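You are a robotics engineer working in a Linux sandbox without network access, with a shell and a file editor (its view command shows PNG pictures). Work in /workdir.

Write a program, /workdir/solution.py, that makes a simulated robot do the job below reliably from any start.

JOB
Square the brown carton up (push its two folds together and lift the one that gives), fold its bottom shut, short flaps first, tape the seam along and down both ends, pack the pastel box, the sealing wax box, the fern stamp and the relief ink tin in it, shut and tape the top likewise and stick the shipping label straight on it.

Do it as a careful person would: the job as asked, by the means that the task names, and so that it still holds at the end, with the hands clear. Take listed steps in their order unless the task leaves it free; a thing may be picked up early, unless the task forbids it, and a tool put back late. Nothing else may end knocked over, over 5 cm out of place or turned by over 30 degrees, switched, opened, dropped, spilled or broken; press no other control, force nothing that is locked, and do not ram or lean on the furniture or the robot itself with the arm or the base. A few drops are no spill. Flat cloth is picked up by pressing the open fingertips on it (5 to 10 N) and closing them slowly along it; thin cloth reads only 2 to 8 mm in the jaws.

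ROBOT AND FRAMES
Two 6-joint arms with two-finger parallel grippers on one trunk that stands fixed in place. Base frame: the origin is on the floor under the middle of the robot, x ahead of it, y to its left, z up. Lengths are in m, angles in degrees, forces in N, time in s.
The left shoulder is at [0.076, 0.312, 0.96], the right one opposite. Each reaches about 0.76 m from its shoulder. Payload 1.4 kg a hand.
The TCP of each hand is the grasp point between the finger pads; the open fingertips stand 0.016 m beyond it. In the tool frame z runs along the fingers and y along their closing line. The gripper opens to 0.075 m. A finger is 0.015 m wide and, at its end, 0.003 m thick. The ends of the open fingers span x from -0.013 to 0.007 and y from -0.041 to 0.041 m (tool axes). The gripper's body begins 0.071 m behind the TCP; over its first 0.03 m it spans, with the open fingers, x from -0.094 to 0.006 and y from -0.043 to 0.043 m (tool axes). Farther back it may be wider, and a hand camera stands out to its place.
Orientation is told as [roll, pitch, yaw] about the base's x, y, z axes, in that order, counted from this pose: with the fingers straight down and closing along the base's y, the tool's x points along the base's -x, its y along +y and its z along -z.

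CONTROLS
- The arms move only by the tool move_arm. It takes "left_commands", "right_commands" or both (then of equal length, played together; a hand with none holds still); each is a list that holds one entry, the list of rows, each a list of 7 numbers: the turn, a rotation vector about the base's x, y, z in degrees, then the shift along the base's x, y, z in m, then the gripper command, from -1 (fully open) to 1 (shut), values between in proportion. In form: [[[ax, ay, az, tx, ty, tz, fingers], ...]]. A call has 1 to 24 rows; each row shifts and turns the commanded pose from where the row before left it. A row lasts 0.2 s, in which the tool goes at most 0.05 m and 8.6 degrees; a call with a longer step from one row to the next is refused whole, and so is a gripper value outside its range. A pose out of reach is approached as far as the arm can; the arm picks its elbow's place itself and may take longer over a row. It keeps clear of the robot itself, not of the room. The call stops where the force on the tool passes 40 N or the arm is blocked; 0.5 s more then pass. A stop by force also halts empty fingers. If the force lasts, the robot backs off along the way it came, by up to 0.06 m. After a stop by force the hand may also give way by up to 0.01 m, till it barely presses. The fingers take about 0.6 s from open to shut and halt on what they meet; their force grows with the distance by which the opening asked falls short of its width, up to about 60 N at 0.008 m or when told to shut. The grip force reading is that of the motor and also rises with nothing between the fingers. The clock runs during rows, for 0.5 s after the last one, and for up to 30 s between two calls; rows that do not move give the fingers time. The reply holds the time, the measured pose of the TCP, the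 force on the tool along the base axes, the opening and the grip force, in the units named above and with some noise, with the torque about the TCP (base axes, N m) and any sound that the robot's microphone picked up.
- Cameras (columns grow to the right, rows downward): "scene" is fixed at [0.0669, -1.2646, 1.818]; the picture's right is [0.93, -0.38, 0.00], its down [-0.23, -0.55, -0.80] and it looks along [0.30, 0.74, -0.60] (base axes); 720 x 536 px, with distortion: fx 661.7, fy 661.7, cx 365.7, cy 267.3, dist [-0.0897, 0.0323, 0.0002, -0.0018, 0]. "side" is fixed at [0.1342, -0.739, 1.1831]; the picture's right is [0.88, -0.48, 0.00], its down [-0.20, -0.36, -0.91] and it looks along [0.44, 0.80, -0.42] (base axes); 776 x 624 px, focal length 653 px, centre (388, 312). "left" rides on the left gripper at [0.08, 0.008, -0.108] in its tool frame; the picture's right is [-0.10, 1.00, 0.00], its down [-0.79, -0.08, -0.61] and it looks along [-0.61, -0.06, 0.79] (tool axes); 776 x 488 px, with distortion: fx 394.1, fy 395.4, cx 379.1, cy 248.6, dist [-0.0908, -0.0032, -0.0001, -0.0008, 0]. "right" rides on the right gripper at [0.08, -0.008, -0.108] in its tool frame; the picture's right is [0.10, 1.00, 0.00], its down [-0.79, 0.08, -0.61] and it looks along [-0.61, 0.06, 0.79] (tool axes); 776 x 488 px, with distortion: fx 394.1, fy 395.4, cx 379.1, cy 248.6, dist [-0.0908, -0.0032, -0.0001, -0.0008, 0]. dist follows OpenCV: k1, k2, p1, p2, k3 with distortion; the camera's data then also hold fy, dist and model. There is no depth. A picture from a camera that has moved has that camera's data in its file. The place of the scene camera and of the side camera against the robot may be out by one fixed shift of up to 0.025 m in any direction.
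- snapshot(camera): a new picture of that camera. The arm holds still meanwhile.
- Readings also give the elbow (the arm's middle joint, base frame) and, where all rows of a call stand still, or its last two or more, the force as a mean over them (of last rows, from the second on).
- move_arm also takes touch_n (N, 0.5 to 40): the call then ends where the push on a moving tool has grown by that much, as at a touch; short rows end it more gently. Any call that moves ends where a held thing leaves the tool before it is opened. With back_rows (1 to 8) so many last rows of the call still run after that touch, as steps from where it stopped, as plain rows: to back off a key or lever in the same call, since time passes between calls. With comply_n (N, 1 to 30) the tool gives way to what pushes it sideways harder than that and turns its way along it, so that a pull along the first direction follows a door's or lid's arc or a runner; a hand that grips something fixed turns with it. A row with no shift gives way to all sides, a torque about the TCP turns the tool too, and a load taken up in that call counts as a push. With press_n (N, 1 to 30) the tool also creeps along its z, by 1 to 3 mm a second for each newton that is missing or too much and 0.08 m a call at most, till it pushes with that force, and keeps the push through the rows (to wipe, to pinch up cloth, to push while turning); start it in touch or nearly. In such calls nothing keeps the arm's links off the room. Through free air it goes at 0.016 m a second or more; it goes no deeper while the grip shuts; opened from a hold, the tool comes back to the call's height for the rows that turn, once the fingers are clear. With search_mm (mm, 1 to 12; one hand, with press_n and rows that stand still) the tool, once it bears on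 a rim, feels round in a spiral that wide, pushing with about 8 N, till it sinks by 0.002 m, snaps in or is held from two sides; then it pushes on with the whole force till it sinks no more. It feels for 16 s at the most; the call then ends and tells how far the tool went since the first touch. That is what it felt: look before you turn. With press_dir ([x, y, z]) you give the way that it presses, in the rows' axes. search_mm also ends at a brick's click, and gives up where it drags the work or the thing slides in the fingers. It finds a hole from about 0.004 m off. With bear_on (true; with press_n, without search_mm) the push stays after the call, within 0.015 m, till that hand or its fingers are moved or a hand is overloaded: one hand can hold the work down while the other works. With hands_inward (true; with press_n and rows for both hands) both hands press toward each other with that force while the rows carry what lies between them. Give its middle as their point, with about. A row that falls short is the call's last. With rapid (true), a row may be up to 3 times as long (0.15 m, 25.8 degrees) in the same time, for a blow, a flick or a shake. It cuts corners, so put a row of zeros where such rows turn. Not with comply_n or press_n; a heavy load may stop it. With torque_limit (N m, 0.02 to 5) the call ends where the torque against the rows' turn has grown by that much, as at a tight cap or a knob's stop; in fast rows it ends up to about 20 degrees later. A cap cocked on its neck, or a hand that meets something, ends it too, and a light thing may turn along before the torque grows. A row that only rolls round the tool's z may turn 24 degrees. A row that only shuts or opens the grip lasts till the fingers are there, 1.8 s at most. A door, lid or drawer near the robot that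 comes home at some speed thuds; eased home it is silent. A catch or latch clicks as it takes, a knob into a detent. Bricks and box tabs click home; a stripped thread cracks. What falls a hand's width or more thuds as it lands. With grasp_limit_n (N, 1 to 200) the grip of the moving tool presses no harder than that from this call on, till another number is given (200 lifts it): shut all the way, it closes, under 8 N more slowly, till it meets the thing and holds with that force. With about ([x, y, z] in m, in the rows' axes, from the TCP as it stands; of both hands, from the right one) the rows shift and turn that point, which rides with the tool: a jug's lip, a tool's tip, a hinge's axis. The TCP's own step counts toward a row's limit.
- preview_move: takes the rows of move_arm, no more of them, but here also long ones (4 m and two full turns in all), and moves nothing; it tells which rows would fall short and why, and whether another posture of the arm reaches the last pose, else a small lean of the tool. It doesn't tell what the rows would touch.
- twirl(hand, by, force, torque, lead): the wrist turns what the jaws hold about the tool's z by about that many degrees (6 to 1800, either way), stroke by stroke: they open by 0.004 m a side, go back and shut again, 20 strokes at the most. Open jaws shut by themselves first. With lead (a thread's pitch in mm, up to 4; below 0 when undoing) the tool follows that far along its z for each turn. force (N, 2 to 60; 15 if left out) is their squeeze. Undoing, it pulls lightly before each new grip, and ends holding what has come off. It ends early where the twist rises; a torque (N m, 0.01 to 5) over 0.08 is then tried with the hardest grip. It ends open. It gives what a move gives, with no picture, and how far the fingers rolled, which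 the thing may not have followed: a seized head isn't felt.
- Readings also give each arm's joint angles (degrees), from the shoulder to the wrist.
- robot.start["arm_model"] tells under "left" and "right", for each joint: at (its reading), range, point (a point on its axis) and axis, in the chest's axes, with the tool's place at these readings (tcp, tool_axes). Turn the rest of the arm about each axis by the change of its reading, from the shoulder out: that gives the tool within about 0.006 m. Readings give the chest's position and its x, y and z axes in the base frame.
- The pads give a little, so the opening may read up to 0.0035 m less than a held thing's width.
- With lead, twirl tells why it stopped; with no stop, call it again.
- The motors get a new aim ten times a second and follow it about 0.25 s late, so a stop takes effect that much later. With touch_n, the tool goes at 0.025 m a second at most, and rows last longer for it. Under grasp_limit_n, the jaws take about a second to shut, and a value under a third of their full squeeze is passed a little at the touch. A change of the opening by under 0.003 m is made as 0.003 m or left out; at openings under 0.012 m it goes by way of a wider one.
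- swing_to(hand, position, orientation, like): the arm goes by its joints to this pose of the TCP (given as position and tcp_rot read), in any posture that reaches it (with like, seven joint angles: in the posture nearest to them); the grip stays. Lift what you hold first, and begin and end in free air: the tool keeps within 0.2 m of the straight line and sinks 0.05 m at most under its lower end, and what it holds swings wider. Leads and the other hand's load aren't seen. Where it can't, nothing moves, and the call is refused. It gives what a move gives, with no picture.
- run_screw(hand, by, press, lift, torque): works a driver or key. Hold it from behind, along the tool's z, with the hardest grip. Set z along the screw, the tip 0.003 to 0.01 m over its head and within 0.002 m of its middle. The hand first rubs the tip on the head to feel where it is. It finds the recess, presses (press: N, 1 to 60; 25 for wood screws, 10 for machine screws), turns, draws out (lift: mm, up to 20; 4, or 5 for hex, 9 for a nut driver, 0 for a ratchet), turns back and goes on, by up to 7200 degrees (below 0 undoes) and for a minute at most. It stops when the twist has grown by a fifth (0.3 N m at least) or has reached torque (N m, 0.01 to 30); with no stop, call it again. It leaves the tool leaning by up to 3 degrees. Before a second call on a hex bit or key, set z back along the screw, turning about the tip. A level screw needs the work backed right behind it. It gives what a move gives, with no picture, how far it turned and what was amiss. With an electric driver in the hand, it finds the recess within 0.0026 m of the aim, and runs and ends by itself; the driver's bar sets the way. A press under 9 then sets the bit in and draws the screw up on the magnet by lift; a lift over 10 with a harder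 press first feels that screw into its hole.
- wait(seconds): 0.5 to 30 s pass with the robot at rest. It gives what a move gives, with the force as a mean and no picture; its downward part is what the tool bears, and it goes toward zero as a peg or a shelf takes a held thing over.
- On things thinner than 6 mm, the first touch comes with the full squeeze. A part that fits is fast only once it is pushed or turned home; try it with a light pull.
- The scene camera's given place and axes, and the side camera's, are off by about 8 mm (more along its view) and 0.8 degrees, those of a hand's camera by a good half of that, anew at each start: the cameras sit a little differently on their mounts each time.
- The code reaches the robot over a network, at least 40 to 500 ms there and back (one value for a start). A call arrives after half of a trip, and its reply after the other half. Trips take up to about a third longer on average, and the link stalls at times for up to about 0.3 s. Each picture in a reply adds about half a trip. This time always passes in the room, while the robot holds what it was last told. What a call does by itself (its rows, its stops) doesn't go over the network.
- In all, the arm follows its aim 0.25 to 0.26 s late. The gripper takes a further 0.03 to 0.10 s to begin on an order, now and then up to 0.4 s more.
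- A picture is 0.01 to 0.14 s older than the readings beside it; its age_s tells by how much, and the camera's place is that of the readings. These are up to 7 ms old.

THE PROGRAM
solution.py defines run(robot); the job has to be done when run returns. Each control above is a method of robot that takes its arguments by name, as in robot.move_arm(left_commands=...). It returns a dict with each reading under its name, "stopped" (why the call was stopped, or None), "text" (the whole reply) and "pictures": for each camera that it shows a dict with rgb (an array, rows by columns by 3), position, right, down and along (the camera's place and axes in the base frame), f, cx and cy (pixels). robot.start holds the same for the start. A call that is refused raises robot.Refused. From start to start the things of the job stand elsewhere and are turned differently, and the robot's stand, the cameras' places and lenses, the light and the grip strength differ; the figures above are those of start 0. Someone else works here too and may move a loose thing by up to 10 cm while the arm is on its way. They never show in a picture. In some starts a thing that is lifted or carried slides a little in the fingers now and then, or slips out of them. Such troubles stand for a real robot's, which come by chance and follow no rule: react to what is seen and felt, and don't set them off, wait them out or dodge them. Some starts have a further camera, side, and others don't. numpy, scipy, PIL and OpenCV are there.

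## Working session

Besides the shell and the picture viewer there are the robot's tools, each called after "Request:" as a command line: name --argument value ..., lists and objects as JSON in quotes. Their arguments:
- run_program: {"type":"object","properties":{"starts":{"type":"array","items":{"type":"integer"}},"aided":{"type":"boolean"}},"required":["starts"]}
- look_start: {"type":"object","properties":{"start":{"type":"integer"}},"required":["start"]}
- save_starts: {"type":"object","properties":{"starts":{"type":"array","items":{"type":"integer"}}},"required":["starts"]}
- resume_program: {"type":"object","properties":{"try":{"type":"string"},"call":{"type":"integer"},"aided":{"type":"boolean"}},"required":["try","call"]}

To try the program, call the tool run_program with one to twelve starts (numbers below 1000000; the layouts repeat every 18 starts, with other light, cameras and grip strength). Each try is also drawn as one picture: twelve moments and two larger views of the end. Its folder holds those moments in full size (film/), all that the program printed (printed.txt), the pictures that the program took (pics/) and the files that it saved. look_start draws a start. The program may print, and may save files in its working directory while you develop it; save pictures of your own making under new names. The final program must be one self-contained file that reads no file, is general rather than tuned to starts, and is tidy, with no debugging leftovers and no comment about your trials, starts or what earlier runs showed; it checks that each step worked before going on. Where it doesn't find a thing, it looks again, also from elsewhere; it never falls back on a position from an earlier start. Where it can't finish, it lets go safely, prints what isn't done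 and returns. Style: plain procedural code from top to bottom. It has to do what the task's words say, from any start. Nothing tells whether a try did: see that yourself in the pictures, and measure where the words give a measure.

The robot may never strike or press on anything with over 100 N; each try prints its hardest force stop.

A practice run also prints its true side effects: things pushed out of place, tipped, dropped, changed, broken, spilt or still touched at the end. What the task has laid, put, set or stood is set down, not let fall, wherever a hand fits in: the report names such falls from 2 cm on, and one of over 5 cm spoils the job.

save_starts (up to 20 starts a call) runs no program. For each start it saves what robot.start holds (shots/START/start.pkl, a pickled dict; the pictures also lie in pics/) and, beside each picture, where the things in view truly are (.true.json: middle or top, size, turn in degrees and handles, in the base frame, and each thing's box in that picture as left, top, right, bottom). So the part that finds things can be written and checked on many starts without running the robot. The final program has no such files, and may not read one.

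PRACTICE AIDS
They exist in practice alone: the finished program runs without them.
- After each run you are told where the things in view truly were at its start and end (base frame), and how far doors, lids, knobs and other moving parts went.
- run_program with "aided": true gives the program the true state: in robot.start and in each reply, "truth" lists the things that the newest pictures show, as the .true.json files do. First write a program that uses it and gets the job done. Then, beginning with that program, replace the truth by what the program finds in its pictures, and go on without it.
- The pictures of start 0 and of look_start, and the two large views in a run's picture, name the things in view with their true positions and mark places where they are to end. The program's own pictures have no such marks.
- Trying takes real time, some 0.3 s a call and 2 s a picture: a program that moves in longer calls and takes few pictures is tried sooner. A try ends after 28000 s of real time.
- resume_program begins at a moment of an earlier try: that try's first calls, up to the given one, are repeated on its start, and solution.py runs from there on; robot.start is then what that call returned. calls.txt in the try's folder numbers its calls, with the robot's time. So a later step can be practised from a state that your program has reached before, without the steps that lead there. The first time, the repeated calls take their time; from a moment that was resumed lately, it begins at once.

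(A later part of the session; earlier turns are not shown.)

```bash
cd /workdir; ls; ls p dev x v; wc -l p/*.py dev/*.py
```

```text
__pycache__
dev
p
pics
runs
shots
solution.py
start0
v
view
x
dev:
b
cam.py
crop
e1.py
e10.py
e11.py
e12.py
e13.py
e14.py
e15.py
e16.py
e17.py
e18.py
e19.py
e2.py
e20.py
e21.py
e22.py
e23.py
e24.py
e25.py
e26.py
e27.py
e28.py
e29.py
e3.py
e30.py
e31.py
e32.py
e33.py
e34.py
e35.py
e36.py
e37.py
e38.py
e39.py
e4.py
e40.py
e41.py
e42.py
e5.py
e6.py
e7.py
e8.py
e9.py
fric.py
geo.py
hull.py
ikv.py
lg
lg2
lib0.py
lib1.py
m1.py
m2.py
m3.py
m4.py
m5.py
m6.py
m7.py
m8.py
m9.py
mk
mock.py
pics
r
s1.py
sheet.py
truecam.py
truth.py

p:
1_motion.py
2_vision.py
9_dev.py

v:
core.py
ident.py
lib.py
mock.py
model.py
t0.py
t1.py

x:
c1.py
   394 p/1_motion.py
   307 p/2_vision.py
    81 p/9_dev.py
    21 dev/cam.py
    19 dev/e1.py
    57 dev/e10.py
    63 dev/e11.py
    32 dev/e12.py
    55 dev/e13.py
    36 dev/e14.py
    15 dev/e15.py
    12 dev/e16.py
    22 dev/e17.py
    23 dev/e18.py
    25 dev/e19.py
    69 dev/e2.py
     2 dev/e20.py
     5 dev/e21.py
     4 dev/e22.py
    14 dev/e23.py
     4 dev/e24.py
    19 dev/e25.py
    23 dev/e26.py
    26 dev/e27.py
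     3 dev/e28.py
     2 dev/e29.py
    59 dev/e3.py
     3 dev/e30.py
     3 dev/e31.py
     2 dev/e32.py
     3 dev/e33.py
    11 dev/e34.py
     2 dev/e35.py
    14 dev/e36.py
     8 dev/e37.py
     4 dev/e38.py
     7 dev/e39.py
    63 dev/e4.py
     2 dev/e40.py
     2 dev/e41.py
    10 dev/e42.py
    65 dev/e5.py
    49 dev/e6.py
    42 dev/e7.py
    40 dev/e8.py
    51 dev/e9.py
    19 dev/fric.py
    11 dev/geo.py
    26 dev/hull.py
    11 dev/ikv.py
    69 dev/lib0.py
   206 dev/lib1.py
    66 dev/m1.py
   110 dev/m2.py
    46 dev/m3.py
    45 dev/m4.py
    65 dev/m5.py
    92 dev/m6.py
   121 dev/m7.py
    48 dev/m8.py
    22 dev/m9.py
    27 dev/mock.py
    30 dev/s1.py
    19 dev/sheet.py
    26 dev/truecam.py
     7 dev/truth.py
  2839 total
```

```bash
cd /workdir; cat p/1_motion.py
```

```text
"""Makes up a carton, packs it, tapes it shut and labels it, with two soft arms.

Lengths are in m, angles in degrees, forces in N.  A pose is (position, rotation matrix) and may carry a
third entry, the force that the hand is to exert.  A spot is (x, y, yaw) on the table.  Most helpers take
stacks of their arguments too, so that many candidates can be rated at once.
"""
import itertools
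from types import SimpleNamespace

import cv2
import numpy as np
from scipy.optimize import least_squares
from scipy.spatial.transform import Rotation

X, Y, Z = np.eye(3)
ZERO = np.zeros(3)
TABLE = 0.72
SIDE = {"left": 1, "right": -1}
OTHER = {"left": "right", "right": "left"}
g = SimpleNamespace()  # the robot, its last reply and all that is known of the scene


class Trouble(Exception):
    """A step did not work."""


# ---------------------------------------------------------------- geometry

SKEW = np.array([np.cross(np.eye(3), axis).ravel() for axis in np.eye(3)])
DOWN = np.diag([-1.0, 1.0, -1.0])


def sind(a):
    return np.sin(np.radians(a))


def cosd(a):
    return np.cos(np.radians(a))


def wrap(a, period=360):
    return (a + period / 2) % period - period / 2


def norm(v):
    return np.linalg.norm(v, axis=-1)


def unit(v):
    return v / norm(v)[..., None]


def azimuth(v):
    return np.degrees(np.arctan2(v[..., 1], v[..., 0]))


def rot(v):
    """Rotation matrix of a rotation vector."""
    v = np.radians(v)
    a, k = norm(v)[..., None, None] / np.pi, (v @ SKEW).reshape(v.shape[:-1] + (3, 3))
    return np.eye(3) + np.sinc(a) * k + 0.5 * np.sinc(a / 2) ** 2 * k @ k


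def about(axis, angle):
    return rot(np.multiply.outer(angle, axis))


def rotvec(R):
    return Rotation.from_matrix(R).as_rotvec(degrees=True)


def apply(R, v):
    return (R @ np.asarray(v, float)[..., None])[..., 0]


def axes(z, y):
    z = unit(z)
    y = unit(y - z * (y @ z))
    return np.c_[np.cross(y, z), y, z]


def leaning(heading, lean, roll=0):
    """The tool pointing toward a heading, leaning from the vertical; roll 0 has the camera underneath."""
    return about(Z, heading) @ about(-Y, lean) @ DOWN @ about(-Z, roll)


def with_point(P, R, point=(0, 0, 0.016), push=ZERO):
    """The pose that brings a point of the tool, as a rule the fingertips, to P."""
    return P - apply(R, point), R, push


def origin(spot):
    return np.asarray(spot) * [1, 1, 0] + TABLE * Z


def place(spot, pose):
    """A pose given in the frame of a spot, in the base frame."""
    T = about(Z, np.asarray(spot)[..., 2])
    return origin(spot) + apply(T, pose[0]), T @ pose[1], apply(T, pose[2] if len(pose) > 2 else ZERO)


def at(spot, point):
    return origin(spot) + apply(about(Z, np.asarray(spot)[..., 2]), point)


def within(spot, P):
    return (P - origin(spot)) @ about(Z, spot[2])


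def block(spot, middle, half):
    """A solid, (middle, axes, half sizes), that stands square in the frame of a spot."""
    return at(spot, middle), about(Z, spot[2]), np.array(half)


def distance(P, solids):
    """Signed distance of points from the nearest solid."""
    best = np.full(P.shape[:-1], 1.0)
    for middle, R, half in solids:
        d = np.abs((P - middle) @ R) - half
        best = np.minimum(best, norm(np.maximum(d, 0)) + np.minimum(d.max(-1), 0))
    return best


# ---------------------------------------------------------------- the arms

LOW = np.array([-148, -88, 44, -88, 2, -118.0])
HIGH = np.array([173, 118, 175, 88, 178, 118.0])
STIFFNESS = np.array([80, 80, 80, 10, 10, 10.0])  # N m per radian
FRICTION = np.array([0.25, 0.85, 0.5, 0.62, 0.52, 0.4])  # how far each joint trails its aim
EMPTY = (0, ZERO, 0.014 * Z)  # a hand's load: weight, centre of gravity, working point
HAND_BALLS = np.array([
    (0, 0, 0.006, 0.01), (-0.008, 0, -0.015, 0.018), (-0.022, 0, -0.04, 0.03), (-0.07, 0, -0.065, 0.03),
    (-0.02, 0.02, -0.08, 0.03), (-0.02, -0.02, -0.08, 0.03), (-0.068, 0.02, -0.085, 0.03),
    (-0.068, -0.02, -0.085, 0.03), (-0.044, 0, -0.125, 0.035), (-0.044, 0, -0.166, 0.04),
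    (0.03, 0, -0.118, 0.015), (0.085, 0.012, -0.113, 0.022), (0.085, -0.012, -0.113, 0.022)])
TRUNK = [(np.array([0.02, 0, 0.86]), np.eye(3), np.array([0.1, 0.38, 0.05])),
         (np.array([-0.02, 0, 1.0]), np.eye(3), np.array([0.06, 0.06, 0.6]))]


def shoulder(hand):
    return np.array([0.06, 0.3 * SIDE[hand], 0.96])


def inverse(hand, p, R):
    """Joint angles of the ideal arm for a pose."""
    s, z = -SIDE[hand], R[..., 2]
    wrist = p - 0.1664 * z - 0.044 * R[..., 0] - shoulder(hand)
    out = unit(wrist * [1, 1, 0])
    swing = np.arcsin(np.clip(out[..., 0] * z[..., 1] - out[..., 1] * z[..., 0], -1, 1))
    pitch = np.arctan2(-z[..., 2], (z * out).sum(-1))
    under = -np.sin(pitch)[..., None] * out - np.cos(pitch)[..., None] * Z
    roll = np.arctan2(-(R[..., 1] * under).sum(-1), (R[..., 0] * under).sum(-1))
    r = norm(wrist[..., :2]) - 0.074 * np.cos(pitch) - 0.02
    h = wrist[..., 2] + 0.074 * np.sin(pitch)
    upper, fore = 0.264, np.hypot(0.245, 0.06)
    bend = np.arccos(np.clip((r * r + h * h - upper ** 2 - fore ** 2) / (2 * upper * fore), -1, 1))
    q2 = np.arctan2(r, h) - np.arctan2(fore * np.sin(bend), upper + fore * np.cos(bend))
    q3 = bend + np.arctan2(0.06, 0.245)
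    q = [s * np.radians(azimuth(out)), q2, q3, pitch - q2 - q3 + np.pi / 2, np.pi / 2 - s * swing, s * roll]
    return np.degrees(np.stack(q, -1))


def forward(hand, q):
    """Pose of the ideal arm's tool, and the place and the axis of each joint."""
    s = -SIDE[hand]
    spins = np.array([s * Z, Y, Y, Y, -s * Z, s * X])
    links = [(0.02, 0, 0), (0, 0, 0.264), (0.245, 0, 0.06), (0.074, 0, 0), ZERO, (0.1664, 0, -0.044)]
    turns = rot(spins * (q - [0, 0, 90, 0, 90, 0])[..., None])
    p, R, places, pins = shoulder(hand) + 0 * q[..., :3], np.eye(3), [], []
    for i in range(6):
        R = R @ turns[..., i, :, :]
        places.append(p)
        pins.append(R @ spins[i])
        p = p + R @ links[i]
    return p, R @ np.c_[-Z, Y, X], np.stack(places, -2), np.stack(pins, -2)


def joint_error(arm, q, weight=0):
    """True less read joint angles: fixed offsets, and the give of three joints under the arm's weight."""
    slope = q[..., 1] + q[..., 2] - 90
    wrist = (1.3 + 0.24 * weight) * cosd(slope + q[..., 3])
    elbow = wrist + (20 + weight) * (0.245 * cosd(slope) + 0.06 * sind(slope))
    upper = elbow + (32 + weight) * 0.264 * sind(q[..., 1])
    return arm["offset"] + np.stack([upper - 8, elbow - 5, wrist], -1) * arm["give"] @ np.eye(6)[1:4]


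def joints_for(hand, p, R, *_):
    """What the joints read when the tool is truly at a pose."""
    arm = g.arm[hand]
    q = inverse(hand, p - arm["shift"], R)
    return q - joint_error(arm, q - arm["offset"], g.load[hand][0])


def pose_of(hand, q):
    """The tool's true pose when the joints read q."""
    p, R, _, _ = forward(hand, q + joint_error(g.arm[hand], q, g.load[hand][0]))
    return p + g.arm[hand]["shift"], R


def slack(q):
    """Degrees left to the nearest joint limit."""
    return np.minimum((q - LOW) * [1, 1, 0.7, 1, 1, 1], HIGH - q).min(-1)


def ease(hand, pose):
    return slack(joints_for(hand, *pose))


def read_pose(hand):
    R = Rotation.from_euler("xyz", g.reply[hand + "_tcp_rot"], degrees=True).as_matrix()
    return np.array(g.reply[hand + "_position"]), R @ DOWN


def joints(hand):
    return inverse(hand, *read_pose(hand))


def measured(hand):
    return pose_of(hand, joints(hand))


def point_of(hand, point=(0, 0, 0.016)):
    p, R = measured(hand)
    return p + R @ point


def opening(hand):
    return g.reply[hand + "_grip_width"]


def lever(hand, q, point):
    """Joint torques per newton of force at a point of the tool."""
    p, R, places, pins = forward(hand, q)
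    return np.cross(pins, p + R @ point - places)


def force(hand):
    """The force that the hand exerts at its working point, reckoned from how far the joints give."""
    q = joints(hand)
    weight, middle, point = g.load[hand]
    give = np.radians(inverse(hand, *g.command[hand]) - q - 0.7 * FRICTION * g.way[hand])
    torque = give * STIFFNESS - weight * lever(hand, q, middle)[:, 2]
    trust = 1 / (FRICTION * STIFFNESS)
    return np.linalg.lstsq(lever(hand, q, point) * trust[:, None], torque * trust, rcond=None)[0]


def balls(hand, p, R, *_):
    """The arm, the hand and what it carries as balls: their middles and their radii."""
    arm, held = g.arm[hand], np.vstack([HAND_BALLS, g.carried[hand]])
    places = forward(hand, inverse(hand, p - arm["shift"], R))[2] + arm["shift"]
    share = np.maximum(0, 1 - np.abs(np.linspace(1, 3, 11)[:, None] - np.arange(6)))
    middles = [share @ places, p[..., None, :] + held[:, :3] @ np.swapaxes(R, -1, -2)]
    return np.concatenate(middles, -2), np.r_[np.full(11, 0.045), held[:, 3]]


def clearance(hand, pose, solids, other=None):
    """Least gap between an arm and the solids, the trunk and the balls of the other arm."""
    P, r = balls(hand, *pose)
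    gap = (distance(P, solids) - r).min(-1)
    gap = np.minimum(gap, (distance(P[..., 5:, :], TRUNK) - r[5:]).min(-1))
    if other is not None:
        apart = norm(P[..., :, None, :] - other[0][..., None, :, :]) - r[:, None] - other[1]
        gap = np.minimum(gap, apart.min((-1, -2)))
    return gap


# ---------------------------------------------------------------- moving

def aim(hand, p, R, push):
    """The command under which the soft arm comes to a pose and pushes there with a force."""
    q = joints_for(hand, p, R)
    weight, middle, point = g.load[hand]
    g.way[hand] = np.clip(g.way[hand] + (q - g.q[hand]) / 0.12, -1, 1)
    g.trim[hand] = g.trim[hand] * np.exp(-np.abs(q - g.q[hand]).max() / 15)
    g.q[hand] = q
    torque = weight * lever(hand, q, middle)[:, 2] + lever(hand, q, point) @ push
    q = q + np.degrees(torque / STIFFNESS) + g.trim[hand] + FRICTION * g.way[hand]
    return forward(hand, np.clip(q, LOW + [1, 1, -6, 1, 1, 1], HIGH - 1))[:2]


def send(commands, **options):
    """Plays lists of commanded poses, one list a hand."""
    rows = {hand: [] for hand in commands}
    for poses in zip(*commands.values()):
        steps = [np.r_[rotvec(R @ g.command[hand][1].T), p - g.command[hand][0]]
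                 for hand, (p, R) in zip(commands, poses)]
        parts = 1 + int(max(max(norm(step[:3]) / 8.4, norm(step[3:]) / 0.048) for step in steps))
        for hand, step, pose in zip(commands, steps, poses):
            rows[hand] += [[*map(float, step / parts), float(1 - g.jaws[hand] / 0.0375)]] * parts
            g.command[hand] = pose
    for i in range(0, len(rows[hand]), 24):
        g.reply = g.robot.move_arm(**{hand + "_commands": [rows[hand][i:i + 24]] for hand in rows}, **options)
        if g.reply["stopped"]:
            for hand in rows:
                g.command[hand], g.want[hand] = read_pose(hand), (*measured(hand), ZERO)
            raise Trouble("an arm was stopped: " + str(g.reply["stopped"]))
        g.astray |= {hand for hand in rows if hand + " hand out of reach" in g.reply["text"]}


def go(left=None, right=None, step=0.04, turn=7.0, rows=1, by_joints=False, jaws=None, **options):
    """Moves one hand or both through a pose or a list of poses, with the jaws at the given openings."""
    paths = {hand: path if isinstance(path, list) else [path]
             for hand, path in (("left", left), ("right", right)) if path is not None}
    for hand in jaws or {}:
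        paths.setdefault(hand, [g.want[hand]] * max(map(len, paths.values()), default=1))
    if min(ease(hand, pose) for hand in paths for pose in paths[hand]) < -6:
        raise Trouble("a pose is out of reach")
    g.jaws.update(jaws or {})
    commands = {hand: [] for hand in paths}
    for goals in zip(*paths.values()):
        legs = [(hand, g.want[hand], (*goal, ZERO)[:3]) for hand, goal in zip(paths, goals)]
        count = max(max(norm(rotvec(b[1] @ a[1].T)) / turn, norm(b[0] - a[0]) / step) for _, a, b in legs)
        count = max(rows, int(np.ceil(count - 1e-6)))
        for hand, a, b in legs:
            spin, qa, qb = rotvec(b[1] @ a[1].T), joints_for(hand, *a), joints_for(hand, *b)
            for s in np.arange(1, count + 1) / count:
                straight = a[0] + s * (b[0] - a[0]), rot(s * spin) @ a[1]
                pose = pose_of(hand, qa + s * (qb - qa)) if by_joints else straight
                commands[hand].append(aim(hand, *pose, a[2] + s * (b[2] - a[2])))
            g.want[hand] = b
    send(commands, **options)


def settle(*hands, within=0.002):
    """Trims the aim of hands in free air till they are where they should be."""
    for _ in range(3):
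        off = [hand for hand in hands if norm(measured(hand)[0] - g.want[hand][0]) > within]
        if not off:
            return
        for hand in off:
            error = g.q[hand] - joints(hand)
            large = np.abs(error) > 0.1
            g.trim[hand] = g.trim[hand] + large * np.where(error * g.way[hand] > 0, error, error / 2)
            g.way[hand] = np.where(large, np.sign(error), g.way[hand])
        go(**{hand: g.want[hand] for hand in off})


def rejoin(hand):
    """After a row has fallen short, the commanded pose is unknown: this sets it anew, in free air."""
    p, R = g.command[hand]
    try:
        angles = Rotation.from_matrix(R @ DOWN).as_euler("xyz", degrees=True)
        g.reply = g.robot.swing_to(hand=hand, position=p.tolist(), orientation=angles.tolist(),
                                   like=list(g.reply[hand + "_joint angles"]))
        g.astray.discard(hand)
    except g.robot.Refused:
        pass


def route(hand, goal, solids, other):
    """The safest way by the joints to a pose: (gap that it lacks, poses on the way)."""
    ends = joints_for(hand, *g.want[hand]), joints_for(hand, *goal)
    lifts = np.array(sorted(itertools.product((0, 6, 12, 20, 30, 42), repeat=2), key=sum))
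    corners = np.repeat([np.repeat(ends, 2, 0)], len(lifts), 0)
    corners[:, 1:3, 1] -= lifts
    times = np.r_[np.linspace(0, 1, 7), np.linspace(1, 2, 24), np.linspace(2, 3, 7)]
    p, R = pose_of(hand, np.maximum(0, 1 - np.abs(times[:, None] - np.arange(4))) @ corners)
    gap = clearance(hand, (p, R), solids, other)
    need = np.minimum(gap[0, 0] + 0.15 * norm(p - p[0, 0]), gap[0, -1] + 0.15 * norm(p - p[0, -1])) - 0.004
    lack = np.maximum(np.minimum(need, 0.04) - gap, 0).max(1)
    best = np.argmin(lack + 1e-5 * lifts.sum(1))
    return lack[best], [pose_of(hand, q) for q in corners[best, 1:3]] + [goal]


def travel(jaws=None, **goals):
    """Takes hands to poses through free air, over all that stands on the table, one after the other."""
    solids = surroundings() + carton_solids()
    plans = []
    for order in itertools.permutations(goals):
        poses, ways = dict(g.want), []
        for hand in order:
            ways.append((hand, *route(hand, goals[hand], solids, balls(OTHER[hand], *poses[OTHER[hand]]))))
            poses[hand] = goals[hand]
        plans.append(ways)
    for hand, _, path in min(plans, key=lambda ways: max(way[1] for way in ways)):
        go(**{hand: path[:1]}, by_joints=True)
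        go(**{hand: path[1:]}, by_joints=True, jaws={hand: (jaws or g.jaws).get(hand, g.jaws[hand])})
        if hand in g.astray:
            rejoin(hand)


def begin(robot):
    g.robot, g.reply, g.astray = robot, robot.start, set()
    g.arm = {hand: {"offset": np.zeros(6), "give": np.array([0.1, 0.15, 0.15]), "shift": ZERO,
                    "mount": np.zeros(6)} for hand in SIDE}
    g.load, g.carried = dict.fromkeys(SIDE, EMPTY), dict.fromkeys(SIDE, np.zeros((0, 4)))
    g.command = {hand: read_pose(hand) for hand in SIDE}
    g.want = {hand: (*measured(hand), ZERO) for hand in SIDE}
    g.q, g.jaws = {hand: joints(hand) for hand in SIDE}, dict.fromkeys(SIDE, 0.075)
    g.way, g.trim = dict.fromkeys(SIDE, np.zeros(6)), dict.fromkeys(SIDE, np.zeros(6))
    g.scene_error, g.cast = np.zeros(6), {}
    g.table = g.board = g.carton = g.gun = g.feeder = None
    g.goods = {}
```

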